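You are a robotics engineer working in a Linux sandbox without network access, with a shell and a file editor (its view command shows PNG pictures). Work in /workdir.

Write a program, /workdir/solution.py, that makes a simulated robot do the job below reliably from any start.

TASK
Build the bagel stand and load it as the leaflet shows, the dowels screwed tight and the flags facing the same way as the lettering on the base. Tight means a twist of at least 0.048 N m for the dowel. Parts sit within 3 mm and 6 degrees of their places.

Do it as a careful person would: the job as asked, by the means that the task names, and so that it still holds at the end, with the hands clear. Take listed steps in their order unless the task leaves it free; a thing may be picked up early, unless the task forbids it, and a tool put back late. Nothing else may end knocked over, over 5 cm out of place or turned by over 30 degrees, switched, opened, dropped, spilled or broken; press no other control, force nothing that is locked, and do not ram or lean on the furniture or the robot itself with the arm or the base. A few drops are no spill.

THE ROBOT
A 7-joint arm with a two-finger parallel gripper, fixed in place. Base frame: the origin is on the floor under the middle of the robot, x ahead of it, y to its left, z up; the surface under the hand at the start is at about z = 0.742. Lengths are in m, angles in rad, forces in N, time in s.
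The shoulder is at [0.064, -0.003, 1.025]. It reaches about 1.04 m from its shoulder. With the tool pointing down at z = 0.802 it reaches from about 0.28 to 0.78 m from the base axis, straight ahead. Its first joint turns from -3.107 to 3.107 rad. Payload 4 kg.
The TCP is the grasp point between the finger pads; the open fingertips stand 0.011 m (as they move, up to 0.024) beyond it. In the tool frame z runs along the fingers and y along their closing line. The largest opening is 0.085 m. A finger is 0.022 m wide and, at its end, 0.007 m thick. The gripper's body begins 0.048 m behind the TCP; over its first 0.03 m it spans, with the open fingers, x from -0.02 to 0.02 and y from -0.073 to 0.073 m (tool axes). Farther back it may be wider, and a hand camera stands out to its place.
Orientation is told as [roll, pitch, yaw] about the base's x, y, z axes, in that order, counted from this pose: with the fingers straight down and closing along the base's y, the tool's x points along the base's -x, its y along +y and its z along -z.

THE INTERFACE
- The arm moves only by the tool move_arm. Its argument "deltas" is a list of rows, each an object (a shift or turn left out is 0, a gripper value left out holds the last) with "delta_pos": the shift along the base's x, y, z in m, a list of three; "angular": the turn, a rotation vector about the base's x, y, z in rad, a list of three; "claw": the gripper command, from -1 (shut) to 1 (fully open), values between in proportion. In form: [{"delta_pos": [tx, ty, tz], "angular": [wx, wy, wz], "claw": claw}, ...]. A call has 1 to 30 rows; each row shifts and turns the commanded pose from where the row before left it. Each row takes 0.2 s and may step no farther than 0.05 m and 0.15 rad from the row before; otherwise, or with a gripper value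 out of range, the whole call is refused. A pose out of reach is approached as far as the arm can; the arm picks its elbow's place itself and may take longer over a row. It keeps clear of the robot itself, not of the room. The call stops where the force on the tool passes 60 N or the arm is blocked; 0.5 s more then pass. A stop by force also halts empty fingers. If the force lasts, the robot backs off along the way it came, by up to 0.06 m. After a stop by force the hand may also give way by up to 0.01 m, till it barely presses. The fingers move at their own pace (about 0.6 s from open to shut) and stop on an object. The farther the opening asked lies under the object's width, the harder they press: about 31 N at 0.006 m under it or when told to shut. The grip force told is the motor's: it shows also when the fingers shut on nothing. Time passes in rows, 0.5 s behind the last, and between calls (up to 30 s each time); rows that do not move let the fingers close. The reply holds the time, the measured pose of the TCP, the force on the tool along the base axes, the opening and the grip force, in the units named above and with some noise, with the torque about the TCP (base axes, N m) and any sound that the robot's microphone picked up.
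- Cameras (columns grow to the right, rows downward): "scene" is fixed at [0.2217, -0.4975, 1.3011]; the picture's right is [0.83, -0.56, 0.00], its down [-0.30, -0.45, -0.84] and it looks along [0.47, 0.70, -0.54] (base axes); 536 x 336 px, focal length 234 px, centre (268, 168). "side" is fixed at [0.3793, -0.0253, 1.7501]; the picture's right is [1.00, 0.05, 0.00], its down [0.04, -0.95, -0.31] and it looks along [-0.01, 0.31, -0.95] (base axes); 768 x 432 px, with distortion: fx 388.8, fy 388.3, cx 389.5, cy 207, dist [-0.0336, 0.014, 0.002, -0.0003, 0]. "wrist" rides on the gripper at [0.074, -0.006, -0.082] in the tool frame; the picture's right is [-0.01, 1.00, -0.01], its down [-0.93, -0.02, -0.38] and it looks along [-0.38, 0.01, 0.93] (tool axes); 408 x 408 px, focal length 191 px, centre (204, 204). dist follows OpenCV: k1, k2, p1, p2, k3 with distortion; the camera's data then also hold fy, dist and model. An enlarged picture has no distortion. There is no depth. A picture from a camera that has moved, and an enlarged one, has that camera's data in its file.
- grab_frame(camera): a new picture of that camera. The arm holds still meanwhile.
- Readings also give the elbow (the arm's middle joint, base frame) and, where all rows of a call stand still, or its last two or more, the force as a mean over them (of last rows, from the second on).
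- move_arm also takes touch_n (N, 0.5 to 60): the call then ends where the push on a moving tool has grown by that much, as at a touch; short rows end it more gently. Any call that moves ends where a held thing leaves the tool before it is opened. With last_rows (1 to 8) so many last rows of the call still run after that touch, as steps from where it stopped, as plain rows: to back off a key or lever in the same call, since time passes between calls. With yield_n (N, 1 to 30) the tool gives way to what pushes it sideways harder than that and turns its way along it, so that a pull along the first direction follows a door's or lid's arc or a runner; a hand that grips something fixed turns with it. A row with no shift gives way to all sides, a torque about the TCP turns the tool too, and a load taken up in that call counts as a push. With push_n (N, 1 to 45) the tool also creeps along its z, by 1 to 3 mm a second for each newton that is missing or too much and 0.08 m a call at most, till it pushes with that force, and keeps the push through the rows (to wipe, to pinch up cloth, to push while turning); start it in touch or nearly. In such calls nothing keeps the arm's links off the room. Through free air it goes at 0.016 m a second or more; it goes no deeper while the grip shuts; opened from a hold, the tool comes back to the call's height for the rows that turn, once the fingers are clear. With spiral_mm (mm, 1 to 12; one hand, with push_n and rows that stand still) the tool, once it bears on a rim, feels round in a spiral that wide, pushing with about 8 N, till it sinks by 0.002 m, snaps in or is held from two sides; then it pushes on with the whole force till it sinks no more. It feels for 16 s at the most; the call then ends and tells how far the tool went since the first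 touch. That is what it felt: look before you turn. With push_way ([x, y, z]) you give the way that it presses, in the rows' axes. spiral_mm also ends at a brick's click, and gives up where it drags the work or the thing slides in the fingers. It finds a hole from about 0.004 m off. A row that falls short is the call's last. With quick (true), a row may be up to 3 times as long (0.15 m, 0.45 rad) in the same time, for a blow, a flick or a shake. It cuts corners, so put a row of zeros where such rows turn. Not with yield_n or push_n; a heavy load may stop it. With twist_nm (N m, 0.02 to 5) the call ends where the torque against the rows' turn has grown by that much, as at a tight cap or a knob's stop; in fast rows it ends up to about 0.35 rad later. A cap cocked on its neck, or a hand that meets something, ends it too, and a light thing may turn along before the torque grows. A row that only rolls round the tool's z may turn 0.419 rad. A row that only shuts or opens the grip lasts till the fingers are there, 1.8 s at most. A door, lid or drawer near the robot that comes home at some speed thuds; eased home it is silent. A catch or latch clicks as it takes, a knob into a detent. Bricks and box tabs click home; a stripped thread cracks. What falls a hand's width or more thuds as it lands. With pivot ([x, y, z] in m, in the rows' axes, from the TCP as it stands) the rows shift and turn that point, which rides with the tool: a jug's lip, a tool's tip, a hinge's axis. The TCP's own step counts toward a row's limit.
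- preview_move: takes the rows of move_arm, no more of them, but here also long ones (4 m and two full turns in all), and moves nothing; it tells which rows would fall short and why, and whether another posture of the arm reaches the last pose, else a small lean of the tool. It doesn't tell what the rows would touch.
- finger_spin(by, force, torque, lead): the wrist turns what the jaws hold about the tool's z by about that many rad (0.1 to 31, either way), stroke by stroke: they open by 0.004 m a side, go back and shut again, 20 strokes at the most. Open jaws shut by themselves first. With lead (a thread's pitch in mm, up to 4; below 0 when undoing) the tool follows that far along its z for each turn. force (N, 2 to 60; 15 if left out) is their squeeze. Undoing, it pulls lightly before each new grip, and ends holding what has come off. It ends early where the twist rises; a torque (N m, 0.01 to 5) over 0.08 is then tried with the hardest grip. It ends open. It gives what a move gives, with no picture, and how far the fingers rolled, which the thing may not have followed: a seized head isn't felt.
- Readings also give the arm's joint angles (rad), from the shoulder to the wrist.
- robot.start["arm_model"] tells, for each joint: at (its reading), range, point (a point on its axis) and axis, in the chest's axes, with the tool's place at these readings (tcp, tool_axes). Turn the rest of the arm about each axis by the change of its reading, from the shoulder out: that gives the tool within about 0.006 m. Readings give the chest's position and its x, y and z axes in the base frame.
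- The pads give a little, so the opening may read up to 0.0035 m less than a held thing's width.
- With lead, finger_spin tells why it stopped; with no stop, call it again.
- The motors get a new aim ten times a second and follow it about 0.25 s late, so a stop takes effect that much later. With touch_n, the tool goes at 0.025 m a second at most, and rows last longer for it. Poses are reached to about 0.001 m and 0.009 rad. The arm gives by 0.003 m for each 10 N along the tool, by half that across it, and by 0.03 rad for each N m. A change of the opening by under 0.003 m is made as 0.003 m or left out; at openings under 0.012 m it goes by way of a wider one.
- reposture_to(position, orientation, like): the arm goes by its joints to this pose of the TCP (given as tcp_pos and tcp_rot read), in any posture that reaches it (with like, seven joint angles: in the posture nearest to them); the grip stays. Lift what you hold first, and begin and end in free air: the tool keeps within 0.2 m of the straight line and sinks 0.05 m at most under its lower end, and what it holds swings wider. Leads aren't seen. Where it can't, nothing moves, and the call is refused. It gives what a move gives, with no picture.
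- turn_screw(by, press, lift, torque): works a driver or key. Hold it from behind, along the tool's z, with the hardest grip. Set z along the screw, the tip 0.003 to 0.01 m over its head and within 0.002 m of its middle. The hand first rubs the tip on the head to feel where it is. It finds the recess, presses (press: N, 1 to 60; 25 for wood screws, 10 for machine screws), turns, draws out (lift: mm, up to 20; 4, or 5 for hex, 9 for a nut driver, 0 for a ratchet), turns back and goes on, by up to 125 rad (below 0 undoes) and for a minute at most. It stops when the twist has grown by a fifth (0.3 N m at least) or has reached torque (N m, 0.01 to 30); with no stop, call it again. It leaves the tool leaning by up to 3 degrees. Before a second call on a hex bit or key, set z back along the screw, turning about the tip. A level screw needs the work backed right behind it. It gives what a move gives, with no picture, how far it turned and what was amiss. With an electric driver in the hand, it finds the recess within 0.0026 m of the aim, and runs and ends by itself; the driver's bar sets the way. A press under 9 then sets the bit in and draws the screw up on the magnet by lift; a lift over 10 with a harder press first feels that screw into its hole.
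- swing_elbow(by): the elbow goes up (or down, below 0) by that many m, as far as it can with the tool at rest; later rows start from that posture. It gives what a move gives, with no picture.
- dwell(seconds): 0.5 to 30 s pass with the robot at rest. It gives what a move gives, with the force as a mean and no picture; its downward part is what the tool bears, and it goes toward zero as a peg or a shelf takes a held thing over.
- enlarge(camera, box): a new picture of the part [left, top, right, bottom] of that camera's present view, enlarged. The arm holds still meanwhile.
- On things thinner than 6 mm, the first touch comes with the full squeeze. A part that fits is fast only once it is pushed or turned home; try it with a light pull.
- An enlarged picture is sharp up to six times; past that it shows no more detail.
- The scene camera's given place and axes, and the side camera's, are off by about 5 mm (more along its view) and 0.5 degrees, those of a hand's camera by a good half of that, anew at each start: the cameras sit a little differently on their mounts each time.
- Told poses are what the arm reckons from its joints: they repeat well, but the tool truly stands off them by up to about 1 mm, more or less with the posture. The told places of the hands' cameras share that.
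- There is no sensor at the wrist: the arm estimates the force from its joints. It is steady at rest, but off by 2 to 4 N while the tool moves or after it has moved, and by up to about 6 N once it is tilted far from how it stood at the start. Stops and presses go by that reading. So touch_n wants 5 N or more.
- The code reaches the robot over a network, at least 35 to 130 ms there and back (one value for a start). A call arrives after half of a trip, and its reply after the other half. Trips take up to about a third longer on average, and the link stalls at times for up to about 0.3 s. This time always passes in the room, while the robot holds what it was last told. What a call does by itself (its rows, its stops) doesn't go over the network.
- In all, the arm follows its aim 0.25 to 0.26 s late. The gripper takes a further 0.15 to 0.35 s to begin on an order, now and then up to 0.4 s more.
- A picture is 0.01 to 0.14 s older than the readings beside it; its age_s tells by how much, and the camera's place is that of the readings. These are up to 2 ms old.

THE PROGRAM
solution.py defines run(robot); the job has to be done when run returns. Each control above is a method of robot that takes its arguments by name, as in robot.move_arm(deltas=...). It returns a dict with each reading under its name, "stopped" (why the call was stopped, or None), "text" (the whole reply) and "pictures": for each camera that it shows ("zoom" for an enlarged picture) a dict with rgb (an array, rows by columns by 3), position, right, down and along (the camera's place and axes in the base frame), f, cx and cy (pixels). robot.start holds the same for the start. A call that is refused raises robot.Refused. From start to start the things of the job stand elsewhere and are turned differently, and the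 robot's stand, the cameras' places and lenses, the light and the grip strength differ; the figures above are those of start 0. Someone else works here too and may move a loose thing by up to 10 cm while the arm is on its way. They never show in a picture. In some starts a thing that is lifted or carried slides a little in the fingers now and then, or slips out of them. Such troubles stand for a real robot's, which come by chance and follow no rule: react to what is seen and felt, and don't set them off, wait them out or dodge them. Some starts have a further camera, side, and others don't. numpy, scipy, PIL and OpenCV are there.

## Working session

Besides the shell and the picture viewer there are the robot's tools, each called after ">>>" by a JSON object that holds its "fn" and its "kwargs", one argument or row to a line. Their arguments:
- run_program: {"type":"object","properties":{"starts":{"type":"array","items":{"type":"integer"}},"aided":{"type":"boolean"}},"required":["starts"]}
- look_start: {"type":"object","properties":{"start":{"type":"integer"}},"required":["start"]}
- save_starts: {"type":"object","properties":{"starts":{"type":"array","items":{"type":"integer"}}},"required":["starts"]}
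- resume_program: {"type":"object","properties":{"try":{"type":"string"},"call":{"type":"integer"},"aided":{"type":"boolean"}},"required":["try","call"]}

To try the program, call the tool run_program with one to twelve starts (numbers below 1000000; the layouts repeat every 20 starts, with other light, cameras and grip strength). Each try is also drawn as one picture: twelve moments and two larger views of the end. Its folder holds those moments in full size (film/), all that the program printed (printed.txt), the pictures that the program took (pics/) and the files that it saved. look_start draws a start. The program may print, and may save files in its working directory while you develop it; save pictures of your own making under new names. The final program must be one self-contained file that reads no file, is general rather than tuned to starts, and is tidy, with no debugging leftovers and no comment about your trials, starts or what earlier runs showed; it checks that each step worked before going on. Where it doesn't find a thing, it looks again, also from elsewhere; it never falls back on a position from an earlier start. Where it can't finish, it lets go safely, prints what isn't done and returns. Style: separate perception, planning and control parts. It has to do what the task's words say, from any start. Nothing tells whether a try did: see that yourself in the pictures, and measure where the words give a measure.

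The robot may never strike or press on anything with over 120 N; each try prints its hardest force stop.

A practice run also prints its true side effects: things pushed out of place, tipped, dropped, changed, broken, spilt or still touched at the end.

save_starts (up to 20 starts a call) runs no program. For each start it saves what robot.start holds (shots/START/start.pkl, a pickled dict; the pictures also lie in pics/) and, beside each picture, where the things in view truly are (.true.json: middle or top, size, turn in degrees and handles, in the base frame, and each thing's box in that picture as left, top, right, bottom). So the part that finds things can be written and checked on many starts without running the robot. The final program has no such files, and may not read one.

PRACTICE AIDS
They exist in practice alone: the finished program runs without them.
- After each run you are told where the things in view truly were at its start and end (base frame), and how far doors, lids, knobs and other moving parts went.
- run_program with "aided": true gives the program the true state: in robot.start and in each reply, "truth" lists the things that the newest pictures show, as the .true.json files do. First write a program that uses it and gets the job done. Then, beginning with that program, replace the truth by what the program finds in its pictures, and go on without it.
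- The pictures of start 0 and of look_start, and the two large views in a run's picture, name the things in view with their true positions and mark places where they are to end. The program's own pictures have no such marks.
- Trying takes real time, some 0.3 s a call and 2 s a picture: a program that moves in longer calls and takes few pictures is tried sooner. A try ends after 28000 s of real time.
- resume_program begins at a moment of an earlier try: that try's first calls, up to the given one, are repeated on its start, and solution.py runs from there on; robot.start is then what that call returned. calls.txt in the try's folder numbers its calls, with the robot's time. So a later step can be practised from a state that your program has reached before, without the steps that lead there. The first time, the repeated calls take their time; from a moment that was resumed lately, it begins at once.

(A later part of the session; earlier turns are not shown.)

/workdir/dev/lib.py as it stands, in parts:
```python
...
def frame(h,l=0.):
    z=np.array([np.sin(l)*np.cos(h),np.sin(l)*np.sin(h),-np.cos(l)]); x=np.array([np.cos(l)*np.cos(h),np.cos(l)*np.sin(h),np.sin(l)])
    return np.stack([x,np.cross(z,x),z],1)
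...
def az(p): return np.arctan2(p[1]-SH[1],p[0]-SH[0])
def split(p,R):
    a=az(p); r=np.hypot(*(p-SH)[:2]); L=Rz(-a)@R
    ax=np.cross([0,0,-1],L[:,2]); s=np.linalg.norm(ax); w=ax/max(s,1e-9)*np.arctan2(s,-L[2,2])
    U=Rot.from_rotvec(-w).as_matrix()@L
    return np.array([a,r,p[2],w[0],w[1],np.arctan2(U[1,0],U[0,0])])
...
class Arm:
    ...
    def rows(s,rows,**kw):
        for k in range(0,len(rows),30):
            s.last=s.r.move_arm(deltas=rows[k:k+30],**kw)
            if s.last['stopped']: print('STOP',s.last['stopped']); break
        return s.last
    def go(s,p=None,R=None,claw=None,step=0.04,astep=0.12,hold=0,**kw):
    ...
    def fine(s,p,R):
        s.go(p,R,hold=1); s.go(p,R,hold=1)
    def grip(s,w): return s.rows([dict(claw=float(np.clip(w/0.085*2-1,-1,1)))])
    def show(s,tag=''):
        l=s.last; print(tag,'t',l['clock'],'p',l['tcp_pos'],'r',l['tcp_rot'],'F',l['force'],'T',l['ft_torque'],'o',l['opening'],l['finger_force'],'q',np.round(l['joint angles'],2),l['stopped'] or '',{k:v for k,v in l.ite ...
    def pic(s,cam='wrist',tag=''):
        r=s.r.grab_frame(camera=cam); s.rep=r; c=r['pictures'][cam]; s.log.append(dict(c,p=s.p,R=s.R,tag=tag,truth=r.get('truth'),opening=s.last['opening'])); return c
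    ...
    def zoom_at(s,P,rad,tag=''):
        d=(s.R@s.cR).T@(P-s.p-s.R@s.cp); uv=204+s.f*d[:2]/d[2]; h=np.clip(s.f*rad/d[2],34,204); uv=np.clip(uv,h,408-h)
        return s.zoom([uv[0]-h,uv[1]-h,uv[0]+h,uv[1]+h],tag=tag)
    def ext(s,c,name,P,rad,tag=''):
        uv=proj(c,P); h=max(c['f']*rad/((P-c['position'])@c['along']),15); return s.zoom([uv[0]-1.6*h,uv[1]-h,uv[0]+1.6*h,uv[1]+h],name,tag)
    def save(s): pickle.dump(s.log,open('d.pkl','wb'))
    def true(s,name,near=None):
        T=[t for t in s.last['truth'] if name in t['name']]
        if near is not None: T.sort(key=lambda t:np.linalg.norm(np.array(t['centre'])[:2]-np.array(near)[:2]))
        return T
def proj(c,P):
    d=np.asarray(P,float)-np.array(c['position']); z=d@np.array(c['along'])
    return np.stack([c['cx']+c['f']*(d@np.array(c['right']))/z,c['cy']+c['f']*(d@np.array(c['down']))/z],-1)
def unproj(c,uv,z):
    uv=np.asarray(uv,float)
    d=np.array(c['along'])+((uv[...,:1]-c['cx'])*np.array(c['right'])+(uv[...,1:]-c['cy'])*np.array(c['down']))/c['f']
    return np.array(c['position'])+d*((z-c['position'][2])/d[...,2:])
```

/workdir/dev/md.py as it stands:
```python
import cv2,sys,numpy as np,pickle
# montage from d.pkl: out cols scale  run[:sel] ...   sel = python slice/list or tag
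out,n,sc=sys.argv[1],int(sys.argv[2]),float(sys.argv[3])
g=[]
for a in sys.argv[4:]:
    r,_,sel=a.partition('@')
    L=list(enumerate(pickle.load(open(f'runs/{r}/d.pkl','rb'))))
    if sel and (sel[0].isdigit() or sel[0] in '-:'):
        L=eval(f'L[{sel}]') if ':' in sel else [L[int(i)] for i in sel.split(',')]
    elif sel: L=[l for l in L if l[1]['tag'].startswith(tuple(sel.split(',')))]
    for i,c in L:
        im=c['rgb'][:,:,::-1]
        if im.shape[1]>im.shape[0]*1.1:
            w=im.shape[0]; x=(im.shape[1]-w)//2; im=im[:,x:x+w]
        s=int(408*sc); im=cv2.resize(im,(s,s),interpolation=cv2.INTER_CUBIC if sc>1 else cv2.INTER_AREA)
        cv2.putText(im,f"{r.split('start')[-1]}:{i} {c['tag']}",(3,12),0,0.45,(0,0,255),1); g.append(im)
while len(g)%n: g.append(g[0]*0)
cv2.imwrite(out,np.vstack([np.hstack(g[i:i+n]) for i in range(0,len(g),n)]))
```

>>> {"fn": "run_program", "kwargs": {
  "starts": [0],
  "aided": true
}}

```text
start 0: the program ran to its end; ended at 30 s after 32 calls; force stops 0; side effects: none; picture: runs/007_start0/film.png
truly, at the start (base frame, m): collar middle [0.605, 0.145, 0.749], turned -135.0 degrees; plain mini bagel middle [0.533, 0.177, 0.753], turned -122.0 degrees; plain mini bagel middle [0.153, 0.496, 0.753], turned -55.0 degrees; plain mini bagel middle [0.197, 0.382, 0.753], turned -48.0 degrees; plain flag middle [0.762, 0.368, 0.767], turned 106.0 degrees; collar middle [0.249, 0.573, 0.749], turned 88.0 degrees; cocoa mini bagel middle [0.623, 0.296, 0.753], turned -145.0 degrees; cocoa mini bagel middle [0.537, 0.389, 0.753], turned -132.0 degrees; cocoa flag middle [0.689, 0.263, 0.767], turned 153.0 degrees; collar middle [0.308, 0.53, 0.749], turned 143.0 degrees; green tea mini bagel middle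 [0.558, -0.048, 0.753], turned -145.0 degrees; green tea mini bagel middle [0.442, 0.088, 0.753], turned -69.0 degrees; green tea mini bagel middle [0.424, 0.183, 0.753], turned 81.0 degrees; green tea flag middle [0.8, 0.405, 0.767], turned 131.0 degrees; dowel middle [0.373, 0.585, 0.818], turned -112.0 degrees; dowel middle [0.423, 0.565, 0.818], turned -112.0 degrees
truly, at the end (base frame, m): collar middle [0.605, 0.145, 0.749], turned -135.0 degrees; plain mini bagel middle [0.533, 0.177, 0.753], turned -122.0 degrees; plain mini bagel middle [0.153, 0.496, 0.753], turned -55.0 degrees; plain mini bagel middle [0.197, 0.382, 0.753], turned -48.0 degrees; plain flag middle [0.762, 0.368, 0.767], turned 106.0 degrees; collar middle [0.249, 0.573, 0.749], turned 88.0 degrees; cocoa mini bagel middle [0.623, 0.296, 0.753], turned -145.0 degrees; cocoa mini bagel middle [0.537, 0.389, 0.753], turned -132.0 degrees; cocoa flag middle [0.689, 0.263, 0.767], turned 153.0 degrees; collar middle [0.308, 0.53, 0.749], turned 143.0 degrees; green tea mini bagel middle [0.558, -0.048, 0.753], turned -145.0 degrees; green tea mini bagel middle [0.442, 0.088, 0.753], turned -69.0 degrees; green tea mini bagel middle [0.424, 0.183, 0.753], turned 81.0 degrees; green tea flag middle [0.8, 0.405, 0.767], turned 131.0 degrees; dowel middle [0.373, 0.585, 0.818], turned -112.0 degrees; dowel middle [0.423, 0.565, 0.818], turned -112.0 degrees
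 t 6.5 p [0.4261, 0.3407, 0.8236] r [0.003, 0.004, -2.389] F [-1.3, -0.5, -0.6] T [-0.05, -0.23, 0.2] o 0.0851 0.1 q [ 0.99  0.72  0.39  1.64 -0.33  0.85  0.28]  {'mean force': [-1.1, -0.11, -0.79]}
 t 9.8 p [0.4262, 0.3408, 0.7931] r [0.002, 0.002, -1.293] F [-0.3, 1.1, -1.4] T [-0.29, -0.15, 0.15] o 0.0851 0.1 q [ 0.79  0.75  0.07  1.65 -0.07  0.75  1.16]  {'mean force': [-0.27, 0.88, -1.37]}
 t 13.1 p [0.4265, 0.3406, 0.8249] r [-0.003, -0.002, -0.194] F [0.9, 1.1, -0.9] T [-0.18, 0.08, 0.21] o 0.0851 0.1 q [ 0.6   0.71 -0.23  1.61  0.21  0.84  2.03]  {'mean force': [0.73, 1.21, -0.87]}
 t 18.1 p [0.4266, 0.3402, 0.8432] r [-0.003, 0.501, -2.393] F [-0.4, 0.2, 0.1] T [-0.33, -0.23, 0.23] o 0.0851 0.2 q [ 0.72  0.51 -0.03  2.15 -0.57 -0.02  0.58]  {'mean force': [-0.38, -0.06, 0.14]}
 t 21.6 p [0.4264, 0.3411, 0.8843] r [0.0, 0.004, 2.791] F [-1.0, 0.8, -0.1] T [-0.16, -0.09, 0.21] o 0.0851 0.0 q [ 1.23  0.71  0.81  1.58 -0.56  1.09 -0.63]  {'mean force': [-0.7, 0.67, 0.28]}
 t 24.9 p [0.426, 0.3408, 0.824] r [0.002, -0.003, 1.688] F [-0.8, 0.0, 1.4] T [-0.1, -0.17, 0.28] o 0.0851 0.0 q [ 1.32  0.9   1.02  1.65 -0.86  1.1  -1.5 ]  {'mean force': [-0.61, 0.55, 1.13]}
```

```bash
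cd /workdir; python3 dev/md.py v/a.png 8 0.5 007_start0; cat > dev/cal.py <<'E'
import sys; sys.path.insert(0,'dev')
from lib import *
from scipy.optimize import least_squares
def hole(c,P):
    g=cv2.GaussianBlur(c['rgb'][...,:2].mean(2).astype(np.float32),(0,0),1)
    d=(P-c['position'])@c['along']; r=c['f']*0.0035/d
    m=(g<0.55*np.median(g)).astype(np.uint8)
    best=None
    for k in cv2.findContours(m,cv2.RETR_EXTERNAL,cv2.CHAIN_APPROX_NONE)[0]:
        A=cv2.contourArea(k)
        if len(k)<10 or not 0.3<A/(np.pi*r*r)<2: continue
        e=cv2.fitEllipse(k)
        if abs(A/(np.pi*e[1][0]*e[1][1]/4)-1)<0.03: best=k[:,0].astype(float)
    return best
if __name__=='__main__':
    L=pickle.load(open('runs/007_start0/d.pkl','rb'))
    H=np.array([[0.367,0.405,0.764],[0.4265,0.3407,0.764],[0.488,0.275,0.764]])
    obs=[]
    for c in L:
        if c['tag']=='cal':
            C=np.stack([c['right'],c['down'],c['along']],1)
            print((c['R'].T@(c['position']-c['p'])).round(4),Rot.from_matrix(c['R'].T@C).as_rotvec().round(4))
        if c['tag'][0]=='h':
            k=int(c['tag'][1]); K=hole(c,H[k])
            if K is None: print('miss'); continue
            Q=unproj(c,K+0.5,0.764); e=cv2.fitEllipse((Q[:,:2]*1000).astype(np.float32))
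            obs.append((c,k,proj(c,[e[0][0]/1000,e[0][1]/1000,0.764]))); print(k,np.round(e[0],1),np.round(e[1],2),c['position'],c['f'])
    def res(x):
        o=[]
        for c,k,uv in obs:
            C=np.stack([c['right'],c['down'],c['along']],1); p=c['position']+C@x[:3]; C=C@Rot.from_rotvec(x[3:6]).as_matrix()
            d=C.T@(x[7+3*k:10+3*k]-p)
            o+=list(1000*(d[:2]*(1+x[6])-d[2]*(uv-[c['cx'],c['cy']])/c['f']))
        return np.r_[o,x[:3]*30,x[3:6]*20,x[6]*W]
    for W in (1e4,1):
        s=least_squares(res,np.r_[np.zeros(7),H.ravel()]); print(s.x[:7].round(4)); P=s.x[7:].reshape(3,3); print(P.round(4),np.linalg.norm(np.diff(P,axis=0),axis=1)); print(s.fun.round(2))
E
python3 dev/cal.py
```

```text
[ 0.0745 -0.0052 -0.0826] [-0.3132 -0.2962  1.5683]
0 [358.5 409.5] [8.18 8.27] [0.4765 0.3953 0.9065] 1148.6
1 [423.  340.7] [8.3  8.37] [0.4765 0.3953 0.9066] 1148.6
2 [487.7 271.6] [8.22 8.29] [0.4765 0.3953 0.9066] 1148.6
[ 0.074  -0.0049 -0.0828] [-0.3137 -0.2983  1.5683]
0 [365.5 408.6] [8.7  8.72] [0.4011 0.4104 0.8761] 1041.4
1 [431.7 337.9] [8.46 8.56] [0.4011 0.4105 0.8761] 1148.6
2 [498.4 266.6] [8.3 8.7] [0.4011 0.4105 0.8761] 1148.6
[ 0.0742 -0.005  -0.0825] [-0.3109 -0.2987  1.5668]
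0 [370.6 415.3] [8.29 8.5 ] [0.3526 0.3503 0.9073] 1148.6
1 [435.4 346.6] [8.1  8.38] [0.3526 0.3503 0.9073] 1148.6
2 [500.4 277.6] [7.94 8.39] [0.3526 0.3503 0.9073] 1148.6
[ 0.0742 -0.0051 -0.0827] [-0.3122 -0.2967  1.5667]
0 [361.7 409.3] [8.12 8.17] [0.4418 0.3611 0.9514] 1148.6
1 [424.5 342.3] [8.17 8.22] [0.4418 0.3611 0.9514] 1148.6
miss
[ 0.0743 -0.0049 -0.0828] [-0.3118 -0.2977  1.5674]
0 [358.5 414.5] [7.82 7.99] [0.4974 0.3203 0.9674] 1148.6
1 [421.7 347.4] [8.1  8.18] [0.4974 0.3203 0.9674] 1148.6
2 [484.7 280.4] [8.02 8.05] [0.4974 0.3203 0.9674] 1148.6
[ 0.074  -0.0051 -0.0825] [-0.3111 -0.2976  1.5685]
0 [360.6 423.6] [7.95 8.49] [0.44   0.2677 0.9064] 1148.6
1 [425.6 354.3] [8.33 8.45] [0.44   0.2677 0.9064] 1148.6
2 [490.2 285.4] [8.41 8.48] [0.44   0.2677 0.9064] 1148.6
[-0.0005 -0.0023  0.0045  0.004  -0.0021 -0.0026  0.    ]
[[0.368  0.4094 0.7703]
 [0.4276 0.3463 0.7704]
 [0.487  0.2832 0.7705]] [0.08673983 0.08668424]
[ 0.04  0.05  0.02  0.04  0.05  0.12 -0.06 -0.11 -0.02 -0.11  0.06 -0.08
 -0.03  0.08 -0.08  0.09  0.02  0.    0.01 -0.01  0.01  0.01 -0.03 -0.05
 -0.07 -0.01 -0.04 -0.01  0.04  0.    0.04  0.01  0.04 -0.03 -0.02 -0.07
  0.13  0.08 -0.04 -0.05  0.  ]
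[-0.0005 -0.0023  0.0042  0.0039 -0.0024 -0.0022  0.0027]
[[0.3681 0.4093 0.7703]
 [0.4276 0.3463 0.7705]
 [0.4869 0.2833 0.7706]] [0.08667273 0.08658621]
[ 0.04  0.03  0.01  0.04  0.04  0.11 -0.04 -0.07 -0.03 -0.1   0.06 -0.07
 -0.05  0.06 -0.07  0.09  0.01  0.01 -0.   -0.02  0.01  0.01 -0.05 -0.05
 -0.07 -0.03 -0.04 -0.05  0.08  0.02  0.04  0.02  0.07 -0.   -0.01 -0.07
  0.13  0.08 -0.05 -0.04  0.  ]
```

View /workdir/v/a.png

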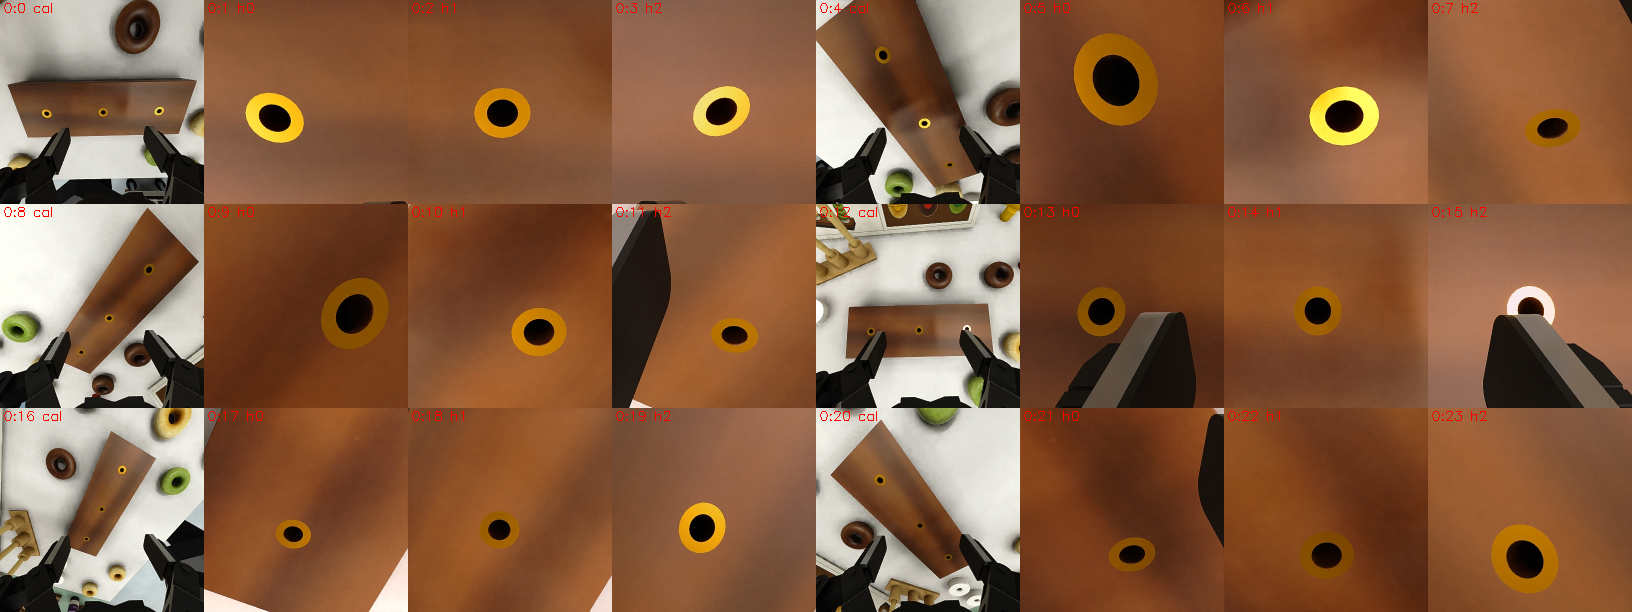

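```bash
cd /workdir; cat > dev/truth.py <<'E'
import json,glob,numpy as np
def truth(s):
    T={}
    for f in glob.glob(f'/workdir/shots/{s}/pics/*.true.json'):
        for t in json.load(open(f))['things']: T[(t['name'],tuple(t['centre']))]=t
    return list(T.values())
if __name__=='__main__':
  for s in range(20):
    T=truth(s)
    r=lambda n:sorted(round(float(np.hypot(t['centre'][0]-0.06,t['centre'][1])),2) for t in T if any(k in t['name'] for k in n))
    P=np.array([t['centre'][:2] for t in T if t['name']!='dowel']); D=np.linalg.norm(P[:,None]-P,axis=2)+np.eye(len(P))
    print(s,r(['dowel']),r(['flag']),r(['bagel','collar'])[:1],r(['bagel','collar'])[-3:],D.min().round(3))
E
python3 dev/truth.py
cat > dev/e5.py <<'E'
def run(robot):
    a=Arm(robot); sc=robot.start['pictures']['scene']
    H=np.array([[0.368,0.4094,0.7703],[0.4276,0.3463,0.7704],[0.487,0.2832,0.7705]])
    D=np.array([0.423,0.565,0.889]); A=az(D)
    a.go(D+[0,0,0.15])
    for psi in (1.9,0.9,-0.9,-1.9):
        a.go(D+[0,0,0.04],frame(A+psi),hold=2); a.pic(tag='d'); a.zoom_at(D-[0,0,0.04],0.05,tag='dz')
    a.grip(0.04)
    a.fine(D-[0,0,0.01],frame(A-1.9)); a.zoom_at(D-[0,0,0.04],0.05,tag='dz')
    a.grip(0.0); a.show('grip'); print(a.true('dowel',D)[0]); a.zoom_at(D-[0,0,0.04],0.05,tag='dz')
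    a.go(a.p+[0,0,0.16],hold=2); a.show('lift'); print(a.true('dowel',D)[0])
    a.go(H[1]+[0,0,0.17],frame(az(H[1])),hold=2); a.show('over');print(a.true('dowel',H[1])[0])
    a.pic(tag='held'); a.zoom_at(a.p-[0,0,0.045],0.045,tag='held'); a.zoom_at(a.p-[0,0,0.12],0.02,tag='held')
    a.ext(sc,'scene',a.p-[0,0,0.07],0.1); a.ext(sc,'scene',a.p+[0,0,0.07],0.14)
    a.go(R=frame(az(H[1])-1.0)); a.ext(sc,'scene',a.p+[0,0,0.07],0.14)
    a.go(R=frame(az(H[1])+0.57)); a.ext(sc,'scene',a.p+[0,0,0.07],0.14)
    a.go(R=frame(az(H[1])),hold=2); a.show()
    a.save()
E
cat dev/lib.py dev/e5.py > solution.py
```

```text
0 [0.66, 0.67] [0.68, 0.79, 0.84] [0.39] [0.6, 0.62, 0.64] 0.053
1 [0.7, 0.73] [0.63, 0.69, 0.72] [0.36] [0.61, 0.73, 0.85] 0.086
2 [0.76, 0.78] [0.63, 0.69, 0.73] [0.41] [0.62, 0.66, 0.7] 0.067
3 [0.67, 0.67] [0.63, 0.77, 0.87] [0.44] [0.73, 0.73, 0.86] 0.071
4 [0.75, 0.78] [0.4, 0.54, 0.78] [0.39] [0.65, 0.67, 0.68] 0.074
5 [0.68, 0.68] [0.71, 0.72, 0.8] [0.39] [0.67, 0.71, 0.77] 0.066
6 [0.73, 0.75] [0.55, 0.67, 0.67] [0.35] [0.61, 0.67, 0.69] 0.074
7 [0.69, 0.72] [0.34, 0.65, 0.66] [0.44] [0.61, 0.63, 0.76] 0.065
8 [0.69, 0.71] [0.54, 0.67, 0.72] [0.39] [0.7, 0.72, 0.83] 0.071
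9 [0.67, 0.71] [0.4, 0.75, 0.86] [0.36] [0.62, 0.68, 0.71] 0.081
10 [0.75, 0.76] [0.67, 0.71, 0.81] [0.38] [0.58, 0.61, 0.61] 0.093
11 [0.67, 0.71] [0.37, 0.61, 0.85] [0.36] [0.58, 0.63, 0.64] 0.069
12 [0.66, 0.7] [0.63, 0.73, 0.77] [0.39] [0.65, 0.66, 0.77] 0.078
13 [0.7, 0.72] [0.57, 0.68, 0.77] [0.41] [0.58, 0.66, 0.67] 0.065
14 [0.79, 0.8] [0.48, 0.5, 0.52] [0.4] [0.68, 0.7, 0.73] 0.073
15 [0.7, 0.72] [0.67, 0.67, 0.79] [0.36] [0.61, 0.61, 0.66] 0.073
16 [0.79, 0.83] [0.51, 0.71, 0.76] [0.44] [0.66, 0.69, 0.72] 0.082
17 [0.69, 0.69] [0.66, 0.78, 0.85] [0.36] [0.62, 0.64, 0.66] 0.074
18 [0.72, 0.74] [0.39, 0.63, 0.71] [0.4] [0.64, 0.64, 0.67] 0.074
19 [0.69, 0.7] [0.6, 0.65, 0.67] [0.35] [0.56, 0.64, 0.64] 0.064
```

>>> {"fn": "run_program", "kwargs": {
  "starts": [0],
  "aided": true
}}

```text
start 0: the program ran to its end; ended at 34 s after 31 calls; force stops 0; side effects: bs dowel1 is still touched; picture: runs/008_start0/film.png
truly, at the start (base frame, m): collar middle [0.605, 0.145, 0.749], turned -135.0 degrees; plain mini bagel middle [0.533, 0.177, 0.753], turned -122.0 degrees; plain mini bagel middle [0.153, 0.496, 0.753], turned -55.0 degrees; plain mini bagel middle [0.197, 0.382, 0.753], turned -48.0 degrees; plain flag middle [0.762, 0.368, 0.767], turned 106.0 degrees; collar middle [0.249, 0.573, 0.749], turned 88.0 degrees; cocoa mini bagel middle [0.623, 0.296, 0.753], turned -145.0 degrees; cocoa mini bagel middle [0.537, 0.389, 0.753], turned -132.0 degrees; cocoa flag middle [0.689, 0.263, 0.767], turned 153.0 degrees; collar middle [0.308, 0.53, 0.749], turned 143.0 degrees; green tea mini bagel middle [0.558, -0.048, 0.753], turned -145.0 degrees; green tea mini bagel middle [0.442, 0.088, 0.753], turned -69.0 degrees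; green tea mini bagel middle [0.424, 0.183, 0.753], turned 81.0 degrees; green tea flag middle [0.8, 0.405, 0.767], turned 131.0 degrees; dowel middle [0.373, 0.585, 0.818], turned -112.0 degrees; dowel middle [0.423, 0.565, 0.818], turned -112.0 degrees
truly, at the end (base frame, m): collar middle [0.605, 0.145, 0.749], turned -135.0 degrees; plain mini bagel middle [0.533, 0.177, 0.753], turned -122.0 degrees; plain mini bagel middle [0.153, 0.496, 0.753], turned -55.0 degrees; plain mini bagel middle [0.197, 0.382, 0.753], turned -48.0 degrees; plain flag middle [0.762, 0.368, 0.767], turned 106.0 degrees; collar middle [0.249, 0.573, 0.749], turned 88.0 degrees; cocoa mini bagel middle [0.623, 0.296, 0.753], turned -145.0 degrees; cocoa mini bagel middle [0.537, 0.389, 0.753], turned -132.0 degrees; cocoa flag middle [0.689, 0.263, 0.767], turned 153.0 degrees; collar middle [0.308, 0.53, 0.749], turned 143.0 degrees; green tea mini bagel middle [0.558, -0.048, 0.753], turned -145.0 degrees; green tea mini bagel middle [0.442, 0.088, 0.753], turned -69.0 degrees; green tea mini bagel middle [0.424, 0.183, 0.753], turned 81.0 degrees; green tea flag middle [0.8, 0.405, 0.767], turned 131.0 degrees; dowel middle [0.373, 0.585, 0.818], turned -112.0 degrees; dowel middle [0.428, 0.347, 0.877], turned -14.0 degrees
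grip t 19.7 p [0.4229, 0.5651, 0.8794] r [0.004, -0.002, 2.244] F [0.2, 1.6, 0.2] T [-0.28, -0.08, 0.13] o 0.0112 30.8 q [ 1.17  1.06  0.58  0.71 -0.51  1.46 -1.7 ]  {'mean force': [-0.03, 1.11, -0.13]}
{'name': 'dowel', 'centre': [0.423, 0.565, 0.818], 'size': [0.012, 0.012, 0.141], 'yaw': -112.0, 'tilt': 3, 'foot_top_z': [0.747, 0.889]}
lift t 21.6 p [0.4226, 0.5644, 1.0154] r [0.0, 0.0, 2.243] F [-0.6, 0.8, -0.9] T [-0.23, -0.12, 0.3] o 0.0112 31.1 q [ 1.01  1.12  0.56  0.05 -0.55  1.98 -1.88]  {'out of reach, approached as far as the arm can': 'row 5 (row 5: joint 4 at its end (1 is at the shoulder); short by 0.024 m and 0.0 rad)'}
{'name': 'dowel', 'centre': [0.423, 0.565, 0.954], 'size': [0.012, 0.012, 0.141], 'yaw': -112.0, 'tilt': 3, 'foot_top_z': [0.883, 1.025]}
over t 25.7 p [0.4274, 0.3462, 0.9395] r [0.0, 0.0, -2.39] F [0.6, -0.2, -1.3] T [-0.16, 0.03, 0.22] o 0.0112 30.8 q [ 0.97  0.56  0.35  1.47 -0.2   1.14  0.17]  {'mean force': [0.35, -0.16, -0.91]}
{'name': 'dowel', 'centre': [0.427, 0.347, 0.878], 'size': [0.012, 0.012, 0.141], 'yaw': -18.0, 'tilt': 3, 'foot_top_z': [0.807, 0.949]}
 t 33.9 p [0.428, 0.3465, 0.9392] r [-0.002, 0.004, -2.386] F [0.5, -0.3, -0.9] T [0.1, 0.01, 0.18] o 0.0112 31.0 q [ 0.95  0.56  0.33  1.47 -0.19  1.14  0.16]  {'mean force': [0.44, -0.12, -0.57]}
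```

```bash
cd /workdir; python3 dev/md.py v/a.png 4 0.95 008_start0@1,2,3,5,8,10,11,12,13,14,15,16
```

```text
(no output)
```

View /workdir/v/a.png

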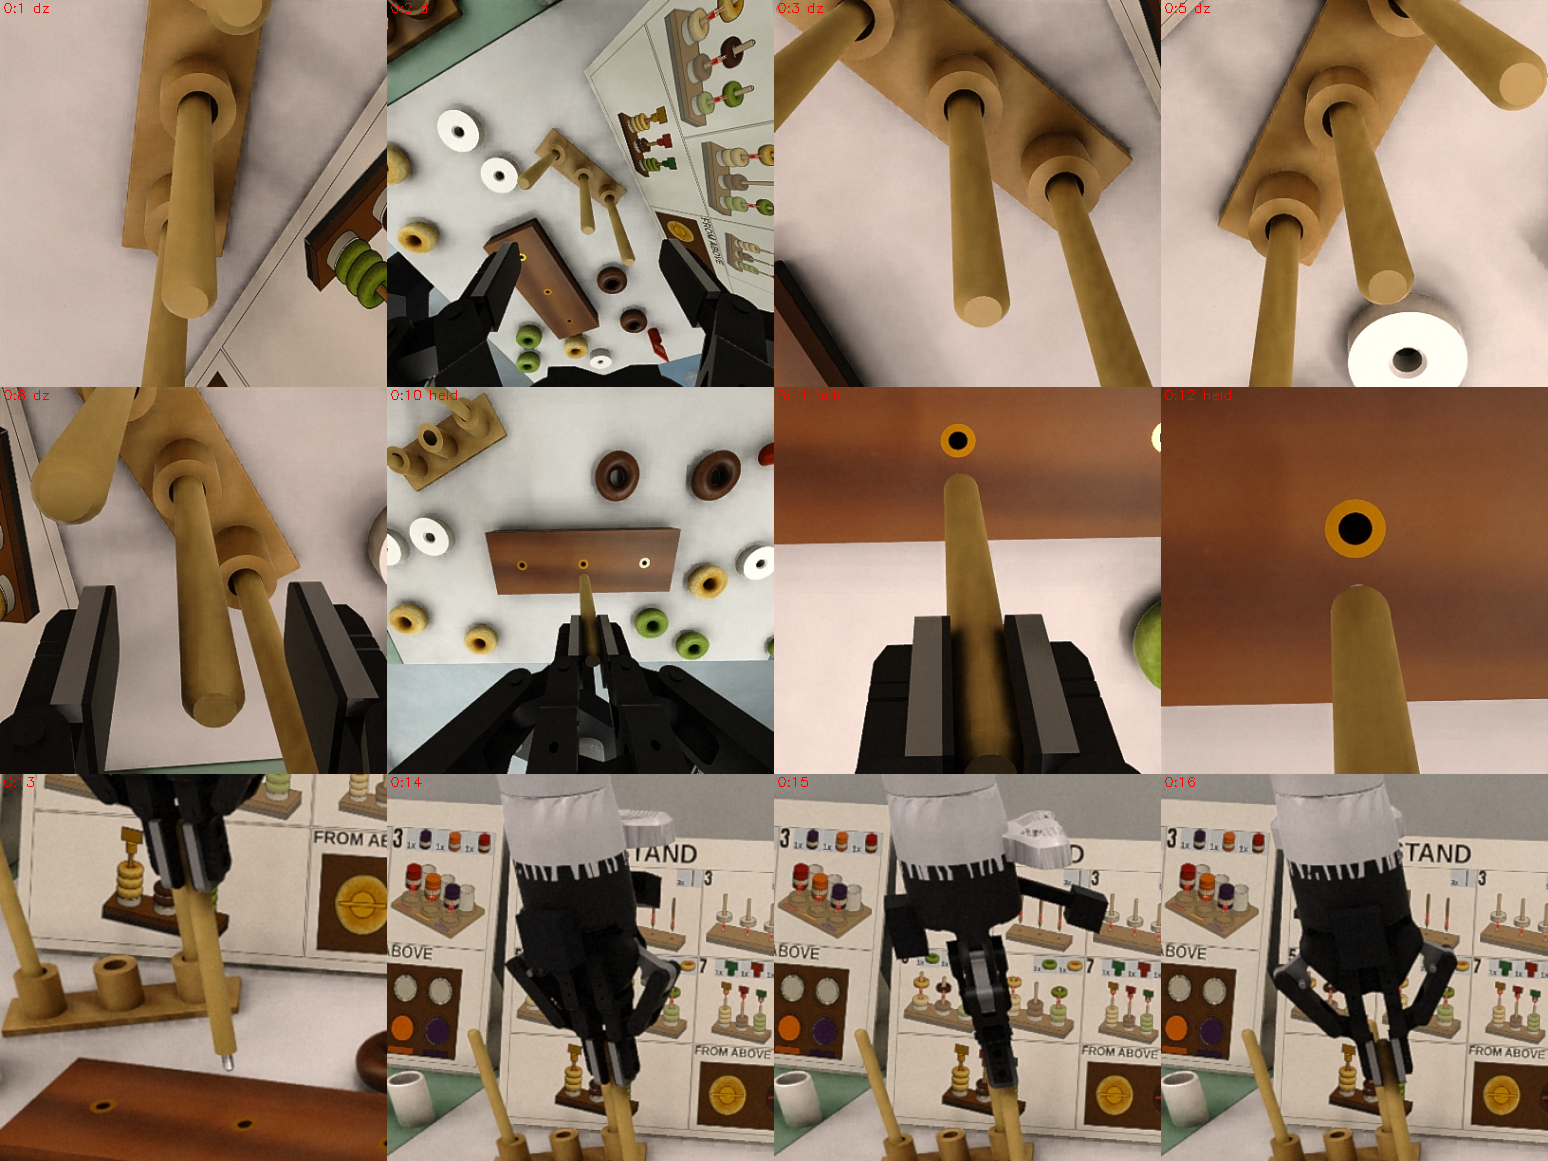

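```bash
cd /workdir; cat >> dev/lib.py <<'E'
def fixcam(c,x=np.array([-0.0005,-0.0023,0.0045,0.004,-0.0021,-0.0026])):
    C=np.stack([c['right'],c['down'],c['along']],1); p=c['position']+C@x[:3]; C=C@Rot.from_rotvec(x[3:6]).as_matrix()
    return dict(c,position=p,right=C[:,0],down=C[:,1],along=C[:,2])
E
cat > /tmp/a.py <<'E'
import sys; sys.path.insert(0,'dev')
from lib import *
c=fixcam(pickle.load(open('runs/008_start0/d.pkl','rb'))[12])
P=unproj(c,[209.5,237],0.817); print(P, c['R'].T@(P-c['p']), unproj(c,[204,148.5],0.7704))
E
python3 /tmp/a.py; tail -3 runs/008_start0/calls.txt
```

```text
[0.42528764 0.3446385  0.817     ] [-0.00260949 -0.00030149  0.1225    ] [0.42771489 0.3467406  0.7704    ]
29 31.9 s move_arm
30 31.9 s enlarge
31 33.9 s move_arm
```

```bash
cd /workdir; cat > dev/e6.py <<'E'
def run(robot):
    a=Arm(robot); sc=a.pic('scene')
    H=np.array([0.4276,0.3463,0.7704]); A=az(H)
    def tr(tag):
        a.show(tag); t=a.true('dowel',H)[0]; print('    ',t['centre'],t['yaw'],t['tilt'],t['foot_top_z'])
    tip=np.array([-0.0031,-0.0003,0.132]); R=frame(A,0.048)
    a.fine(H+[0,0,0.004]-R@tip,R); a.pic(); tr('above'); a.ext(sc,'scene',H,0.03); a.zoom_at(H,0.02)
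    for k in range(6):
        r=a.rows([dict(delta_pos=[0,0,-0.002])]+[{}]*3,touch_n=6); tr('down')
        if r['stopped']: break
    a.ext(sc,'scene',H,0.03); a.zoom_at(H,0.02)
    a.grip(0.03); tr('open'); a.ext(sc,'scene',H+[0,0,0.06],0.08)
    a.save()
E
cat dev/lib.py dev/e6.py > solution.py
```

```text
(no output)
```

>>> {"fn": "resume_program", "kwargs": {
  "try": "008_start0",
  "call": 31,
  "aided": true
}}

```text
start 0: the program ran to its end; ended at 44 s after 16 calls; force stops 0; side effects: the hand isn't clear of bs dowel1; picture: runs/009_start0/film.png
truly, at the start (base frame, m): collar middle [0.605, 0.145, 0.749], turned -135.0 degrees; plain mini bagel middle [0.533, 0.177, 0.753], turned -122.0 degrees; plain mini bagel middle [0.153, 0.496, 0.753], turned -55.0 degrees; plain mini bagel middle [0.197, 0.382, 0.753], turned -48.0 degrees; plain flag middle [0.762, 0.368, 0.767], turned 106.0 degrees; collar middle [0.249, 0.573, 0.749], turned 88.0 degrees; cocoa mini bagel middle [0.623, 0.296, 0.753], turned -145.0 degrees; cocoa mini bagel middle [0.537, 0.389, 0.753], turned -132.0 degrees; cocoa flag middle [0.689, 0.263, 0.767], turned 153.0 degrees; collar middle [0.308, 0.53, 0.749], turned 143.0 degrees; green tea mini bagel middle [0.558, -0.048, 0.753], turned -145.0 degrees; green tea mini bagel middle [0.442, 0.088, 0.753], turned -69.0 degrees; green tea mini bagel middle [0.424, 0.183, 0.753], turned 81.0 degrees; green tea flag middle [0.8, 0.405, 0.767], turned 131.0 degrees; dowel middle [0.373, 0.585, 0.818], turned -112.0 degrees; dowel middle [0.423, 0.565, 0.818], turned -112.0 degrees
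truly, at the end (base frame, m): collar middle [0.605, 0.145, 0.749], turned -135.0 degrees; plain mini bagel middle [0.533, 0.177, 0.753], turned -122.0 degrees; plain mini bagel middle [0.153, 0.496, 0.753], turned -55.0 degrees; plain mini bagel middle [0.197, 0.382, 0.753], turned -48.0 degrees; plain flag middle [0.762, 0.368, 0.767], turned 106.0 degrees; collar middle [0.249, 0.573, 0.749], turned 88.0 degrees; cocoa mini bagel middle [0.623, 0.296, 0.753], turned -145.0 degrees; cocoa mini bagel middle [0.537, 0.389, 0.753], turned -132.0 degrees; cocoa flag middle [0.689, 0.263, 0.767], turned 153.0 degrees; collar middle [0.308, 0.53, 0.749], turned 143.0 degrees; green tea mini bagel middle [0.558, -0.048, 0.753], turned -145.0 degrees; green tea mini bagel middle [0.442, 0.088, 0.753], turned -69.0 degrees; green tea mini bagel middle [0.424, 0.183, 0.753], turned 81.0 degrees; green tea flag middle [0.8, 0.405, 0.767], turned 131.0 degrees; dowel middle [0.373, 0.585, 0.818], turned -112.0 degrees; dowel middle [0.427, 0.346, 0.833], turned -15.0 degrees
above t 36.0 p [0.4249, 0.3441, 0.9058] r [0.002, 0.049, -2.388] F [0.1, 1.0, 0.7] T [-0.21, -0.13, 0.2] o 0.0112 30.6 q [ 0.96  0.56  0.32  1.59 -0.2   0.97  0.17]  
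     [0.428, 0.347, 0.843] -14.0 0 [0.773, 0.914]
down t 37.6 p [0.4251, 0.344, 0.9041] r [0.002, 0.049, -2.388] F [-0.6, 0.1, 0.5] T [-0.04, -0.13, 0.15] o 0.0112 30.6 q [ 0.96  0.56  0.31  1.59 -0.2   0.97  0.18]  {'mean force': [-0.61, 0.0, 0.5]}
     [0.428, 0.347, 0.842] -14.0 0 [0.771, 0.912]
down t 39.0 p [0.4252, 0.3442, 0.9022] r [0.002, 0.049, -2.388] F [-0.6, -0.4, -0.2] T [0.0, -0.12, 0.21] o 0.0112 30.5 q [ 0.96  0.56  0.31  1.6  -0.2   0.96  0.18]  {'mean force': [-0.5, -0.41, -0.25]}
     [0.428, 0.347, 0.84] -14.0 0 [0.769, 0.91]
down t 40.3 p [0.4251, 0.3443, 0.8999] r [0.002, 0.049, -2.388] F [-0.3, -0.1, -0.2] T [-0.16, -0.1, 0.12] o 0.0112 30.9 q [ 0.96  0.57  0.31  1.6  -0.2   0.96  0.18]  {'mean force': [-0.16, -0.12, -0.25]}
     [0.428, 0.347, 0.837] -14.0 0 [0.767, 0.908]
down t 41.7 p [0.4254, 0.3443, 0.8978] r [0.002, 0.049, -2.388] F [-0.5, -0.8, 0.0] T [0.01, -0.12, 0.17] o 0.0112 30.9 q [ 0.96  0.57  0.31  1.6  -0.21  0.95  0.18]  {'mean force': [-0.46, -0.7, -0.02]}
     [0.428, 0.347, 0.835] -14.0 0 [0.765, 0.906]
STOP stopped in row 3: the force on the tool changed by as much as was asked; the commanded pose now lies on the row's line, as far along as the tool got
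down t 42.8 p [0.4252, 0.3445, 0.8958] r [0.002, 0.051, -2.388] F [-1.3, -0.8, 0.2] T [0.05, -0.15, 0.21] o 0.0112 31.5 q [ 0.96  0.57  0.31  1.61 -0.21  0.94  0.18] stopped in row 3: the force on the tool changed by as much as was asked; the commanded pose now lies on the row's line, as far along as the tool got {'mean force': [-1.06, -0.52, 0.3], 'stopped in row 3': "the force on the tool changed by as much as was asked; the commanded pose now lies on the row's line, as far along as the tool got"}
     [0.427, 0.346, 0.833] -15.0 0 [0.763, 0.904]
open t 44.1 p [0.4253, 0.3445, 0.8958] r [0.002, 0.051, -2.388] F [-0.9, -0.7, 0.6] T [0.02, -0.1, 0.21] o 0.0299 0.2 q [ 0.96  0.57  0.31  1.61 -0.21  0.94  0.18]  {'mean force': [-1.08, -0.76, 0.45]}
     [0.427, 0.346, 0.833] -15.0 0 [0.763, 0.904]
```

```bash
cd /workdir; tail -2 runs/009_start0/calls.txt; cat > dev/e7.py <<'E'
def run(robot):
    a=Arm(robot); sc=a.pic('scene')
    H=np.array([0.4276,0.3463,0.7704]); A=az(H)
    def tr(tag):
        a.show(tag); t=a.true('dowel',H)[0]; print('    ',t['centre'],t['yaw'],t['tilt'],t['foot_top_z'])
    a.fine(H+[0,0,0.125],frame(A)); tr('centred')
    a.last=robot.finger_spin(by=3,force=15,torque=0.07,lead=1.0); tr('spin'); print(a.last['text'][:0]); a.ext(sc,'scene',H,0.03)
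    a.last=robot.finger_spin(by=25,force=15,torque=0.07,lead=1.0); tr('spin'); a.ext(sc,'scene',H,0.03)
    a.pic()
    a.save()
E
cat dev/lib.py dev/e7.py > solution.py
```

```text
46 44.1 s move_arm
47 44.2 s enlarge
```

>>> {"fn": "resume_program", "kwargs": {
  "try": "009_start0",
  "call": 46,
  "aided": true
}}

```text
start 0: the program ran to its end; ended at 127 s after 9 calls; force stops 0; side effects: the hand isn't clear of bs dowel1; picture: runs/010_start0/film.png
truly, at the start (base frame, m): collar middle [0.605, 0.145, 0.749], turned -135.0 degrees; plain mini bagel middle [0.533, 0.177, 0.753], turned -122.0 degrees; plain mini bagel middle [0.153, 0.496, 0.753], turned -55.0 degrees; plain mini bagel middle [0.197, 0.382, 0.753], turned -48.0 degrees; plain flag middle [0.762, 0.368, 0.767], turned 106.0 degrees; collar middle [0.249, 0.573, 0.749], turned 88.0 degrees; cocoa mini bagel middle [0.623, 0.296, 0.753], turned -145.0 degrees; cocoa mini bagel middle [0.537, 0.389, 0.753], turned -132.0 degrees; cocoa flag middle [0.689, 0.263, 0.767], turned 153.0 degrees; collar middle [0.308, 0.53, 0.749], turned 143.0 degrees; green tea mini bagel middle [0.558, -0.048, 0.753], turned -145.0 degrees; green tea mini bagel middle [0.442, 0.088, 0.753], turned -69.0 degrees; green tea mini bagel middle [0.424, 0.183, 0.753], turned 81.0 degrees; green tea flag middle [0.8, 0.405, 0.767], turned 131.0 degrees; dowel middle [0.373, 0.585, 0.818], turned -112.0 degrees; dowel middle [0.423, 0.565, 0.818], turned -112.0 degrees
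truly, at the end (base frame, m): collar middle [0.605, 0.145, 0.749], turned -135.0 degrees; plain mini bagel middle [0.533, 0.177, 0.753], turned -122.0 degrees; plain mini bagel middle [0.153, 0.496, 0.753], turned -55.0 degrees; plain mini bagel middle [0.197, 0.382, 0.753], turned -48.0 degrees; plain flag middle [0.762, 0.368, 0.767], turned 106.0 degrees; collar middle [0.249, 0.573, 0.749], turned 88.0 degrees; cocoa mini bagel middle [0.623, 0.296, 0.753], turned -145.0 degrees; cocoa mini bagel middle [0.537, 0.389, 0.753], turned -132.0 degrees; cocoa flag middle [0.689, 0.263, 0.767], turned 153.0 degrees; collar middle [0.308, 0.53, 0.749], turned 143.0 degrees; green tea mini bagel middle [0.558, -0.048, 0.753], turned -145.0 degrees; green tea mini bagel middle [0.442, 0.088, 0.753], turned -69.0 degrees; green tea mini bagel middle [0.424, 0.183, 0.753], turned 81.0 degrees; green tea flag middle [0.8, 0.405, 0.767], turned 131.0 degrees; dowel middle [0.373, 0.585, 0.818], turned -112.0 degrees; dowel middle [0.427, 0.346, 0.83], turned -37.0 degrees
centred t 46.2 p [0.4278, 0.3462, 0.8954] r [-0.002, -0.003, -2.388] F [-0.8, 0.6, -1.3] T [-0.2, -0.22, 0.23] o 0.0299 0.1 q [ 0.94  0.61  0.31  1.53 -0.21  1.03  0.17]  
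     [0.427, 0.346, 0.833] -15.0 0 [0.763, 0.904]
spin t 55.4 p [0.427, 0.3466, 0.895] r [-0.002, 0.002, 0.901] F [-1.8, 0.7, -0.1] T [-0.14, -0.28, 0.19] o 0.018 0.2 q [ 1.23  0.7   0.81  1.55 -0.54  1.13 -2.54]  {'mean force': [-1.65, 0.83, -0.14], 'fingers rolled': 3.002, 'strokes': 2}
     [0.427, 0.346, 0.833] 173.0 0 [0.762, 0.903]

spin t 127.3 p [0.4277, 0.3471, 0.8929] r [-0.004, 0.0, 0.368] F [-0.2, 1.2, -0.7] T [-0.23, -0.02, 0.24] o 0.018 0.1 q [ 1.24  0.71  0.82  1.55 -0.55  1.13 -3.07]  {'mean force': [-0.26, 0.84, -0.77], 'fingers rolled': 16.232, 'strokes': 6}
     [0.427, 0.346, 0.83] -37.0 0 [0.76, 0.901]
```

```bash
cd /workdir; tail -9 runs/010_start0/calls.txt; cat > dev/e7.py <<'E'
def run(robot):
    print(robot.start['text'])
    a=Arm(robot)
    H=np.array([0.4276,0.3463,0.7704]); A=az(H)
    def tr(tag):
        T=[]
        for i in range(8): a.last=robot.dwell(seconds=0.5); T.append(a.last['ft_torque'][2])
        t=a.true('dowel',H)[0]; print(tag,np.mean(T).round(3),np.std(T).round(3),round(np.degrees(a.last['tcp_rot'][2]),1),t['centre'],t['yaw'],a.last['finger_force'])
    a.go(R=frame(A)); tr('free')
    a.last=robot.finger_spin(by=3,force=15,torque=0.07,lead=1.0); print([l for l in a.last['text'].split('\n') if l.split(':')[0] not in robot.start or 'roll' in l], a.last['stopped']); tr('spun')
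    a.grip(0); tr('grip')
    for k in range(6):
        a.rows([dict(angular=[0,0,0.03])]); tr('undo')
    for k in range(14):
        a.rows([dict(angular=[0,0,-0.03])]); tr('do')
    a.save()
E
cat dev/lib.py dev/e7.py > solution.py
```

```text
47 44.2 s grab_frame
48 44.3 s grab_frame
49 45.3 s move_arm
50 46.2 s move_arm
51 55.4 s finger_spin
52 55.5 s enlarge
53 127.3 s finger_spin
54 127.4 s enlarge
55 127.5 s grab_frame
```

>>> {"fn": "resume_program", "kwargs": {
  "try": "010_start0",
  "call": 53,
  "aided": true
}}

```text
start 0: the program ran to its end; ended at 369 s after 208 calls; force stops 0; side effects: bs dowel1 is still touched; picture: runs/011_start0/film.png
truly, at the start (base frame, m): collar middle [0.605, 0.145, 0.749], turned -135.0 degrees; plain mini bagel middle [0.533, 0.177, 0.753], turned -122.0 degrees; plain mini bagel middle [0.153, 0.496, 0.753], turned -55.0 degrees; plain mini bagel middle [0.197, 0.382, 0.753], turned -48.0 degrees; plain flag middle [0.762, 0.368, 0.767], turned 106.0 degrees; collar middle [0.249, 0.573, 0.749], turned 88.0 degrees; cocoa mini bagel middle [0.623, 0.296, 0.753], turned -145.0 degrees; cocoa mini bagel middle [0.537, 0.389, 0.753], turned -132.0 degrees; cocoa flag middle [0.689, 0.263, 0.767], turned 153.0 degrees; collar middle [0.308, 0.53, 0.749], turned 143.0 degrees; green tea mini bagel middle [0.558, -0.048, 0.753], turned -145.0 degrees; green tea mini bagel middle [0.442, 0.088, 0.753], turned -69.0 degrees; green tea mini bagel middle [0.424, 0.183, 0.753], turned 81.0 degrees; green tea flag middle [0.8, 0.405, 0.767], turned 131.0 degrees; dowel middle [0.373, 0.585, 0.818], turned -112.0 degrees; dowel middle [0.423, 0.565, 0.818], turned -112.0 degrees
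truly, at the end (base frame, m): collar middle [0.605, 0.145, 0.749], turned -135.0 degrees; plain mini bagel middle [0.533, 0.177, 0.753], turned -122.0 degrees; plain mini bagel middle [0.153, 0.496, 0.753], turned -55.0 degrees; plain mini bagel middle [0.197, 0.382, 0.753], turned -48.0 degrees; plain flag middle [0.762, 0.368, 0.767], turned 106.0 degrees; collar middle [0.249, 0.573, 0.749], turned 88.0 degrees; cocoa mini bagel middle [0.623, 0.296, 0.753], turned -145.0 degrees; cocoa mini bagel middle [0.537, 0.389, 0.753], turned -132.0 degrees; cocoa flag middle [0.689, 0.263, 0.767], turned 153.0 degrees; collar middle [0.308, 0.53, 0.749], turned 143.0 degrees; green tea mini bagel middle [0.558, -0.048, 0.753], turned -145.0 degrees; green tea mini bagel middle [0.442, 0.088, 0.753], turned -69.0 degrees; green tea mini bagel middle [0.424, 0.183, 0.753], turned 81.0 degrees; green tea flag middle [0.8, 0.405, 0.767], turned 131.0 degrees; dowel middle [0.373, 0.585, 0.818], turned -112.0 degrees; dowel middle [0.427, 0.346, 0.83], turned 138.0 degrees
clock: 127.3
tcp_pos: [0.4277, 0.3468, 0.8928]
tcp_rot: [-0.004, 0.0, 0.368]
force: [-0.2, 1.2, -0.7]
mean force: [-0.26, 0.84, -0.77]
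ft_torque: [-0.23, -0.02, 0.24]
opening: 0.018
finger_force: 0.0
joint angles: [1.236, 0.712, 0.819, 1.548, -0.552, 1.127, -3.068]
elbow: [0.1588, 0.2598, 1.3401]
chest position: [-0.0, 0.0, 1.0248]
chest axes: [[1.0, 0.0, 0.0], [0.0, 1.0, 0.0], [0.0, 0.0, 1.0]]
fingers rolled: 16.232
strokes: 6
free 0.121 0.006 -8.4 [0.427, 0.346, 0.83] -37.0 0.0
['fingers rolled: 3.002'] None
spun 0.135 0.005 119.4 [0.427, 0.346, 0.83] 151.0 0.1
grip 0.128 0.004 119.4 [0.427, 0.346, 0.83] 151.0 30.8
undo 0.178 0.007 121.2 [0.427, 0.346, 0.83] 153.0 31.1
undo 0.252 0.004 123.0 [0.427, 0.346, 0.83] 154.0 31.1
undo 0.025 0.005 124.6 [0.427, 0.346, 0.83] 155.0 30.5
undo 0.124 0.007 126.4 [0.427, 0.346, 0.83] 158.0 30.5
undo 0.14 0.005 127.9 [0.427, 0.346, 0.83] 159.0 30.3
undo 0.118 0.007 129.8 [0.427, 0.346, 0.83] 161.0 30.6
do 0.118 0.004 128.2 [0.427, 0.346, 0.83] 159.0 31.0
do 0.299 0.003 126.7 [0.427, 0.346, 0.83] 158.0 30.9
do 0.066 0.005 124.8 [0.427, 0.346, 0.83] 156.0 30.5
do 0.053 0.004 123.1 [0.427, 0.346, 0.83] 154.0 30.9
do 0.276 0.005 121.6 [0.427, 0.346, 0.83] 153.0 30.3
do 0.111 0.003 119.7 [0.427, 0.346, 0.83] 151.0 30.8
do 0.07 0.005 117.8 [0.427, 0.346, 0.83] 149.0 31.3
do 0.006 0.005 116.5 [0.427, 0.346, 0.83] 148.0 31.6
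do 0.073 0.004 114.7 [0.427, 0.346, 0.83] 147.0 31.3
do 0.061 0.006 112.9 [0.427, 0.346, 0.83] 145.0 31.4
do 0.152 0.004 111.2 [0.427, 0.346, 0.83] 144.0 31.3
do 0.105 0.005 109.5 [0.427, 0.346, 0.83] 142.0 31.4
do 0.084 0.007 107.6 [0.427, 0.346, 0.83] 140.0 30.4
do 0.121 0.003 106.1 [0.427, 0.346, 0.83] 138.0 30.7
```

```bash
cd /workdir; head -22 runs/011_start0/printed.txt
```

```text
clock: 127.3
tcp_pos: [0.4277, 0.3468, 0.8928]
tcp_rot: [-0.004, 0.0, 0.368]
force: [-0.2, 1.2, -0.7]
mean force: [-0.26, 0.84, -0.77]
ft_torque: [-0.23, -0.02, 0.24]
opening: 0.018
finger_force: 0.0
joint angles: [1.236, 0.712, 0.819, 1.548, -0.552, 1.127, -3.068]
elbow: [0.1588, 0.2598, 1.3401]
chest position: [-0.0, 0.0, 1.0248]
chest axes: [[1.0, 0.0, 0.0], [0.0, 1.0, 0.0], [0.0, 0.0, 1.0]]
fingers rolled: 16.232
strokes: 6
free 0.121 0.006 -8.4 [0.427, 0.346, 0.83] -37.0 0.0
['fingers rolled: 3.002'] None
spun 0.135 0.005 119.4 [0.427, 0.346, 0.83] 151.0 0.1
grip 0.128 0.004 119.4 [0.427, 0.346, 0.83] 151.0 30.8
undo 0.178 0.007 121.2 [0.427, 0.346, 0.83] 153.0 31.1
undo 0.252 0.004 123.0 [0.427, 0.346, 0.83] 154.0 31.1
undo 0.025 0.005 124.6 [0.427, 0.346, 0.83] 155.0 30.5
undo 0.124 0.007 126.4 [0.427, 0.346, 0.83] 158.0 30.5
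```

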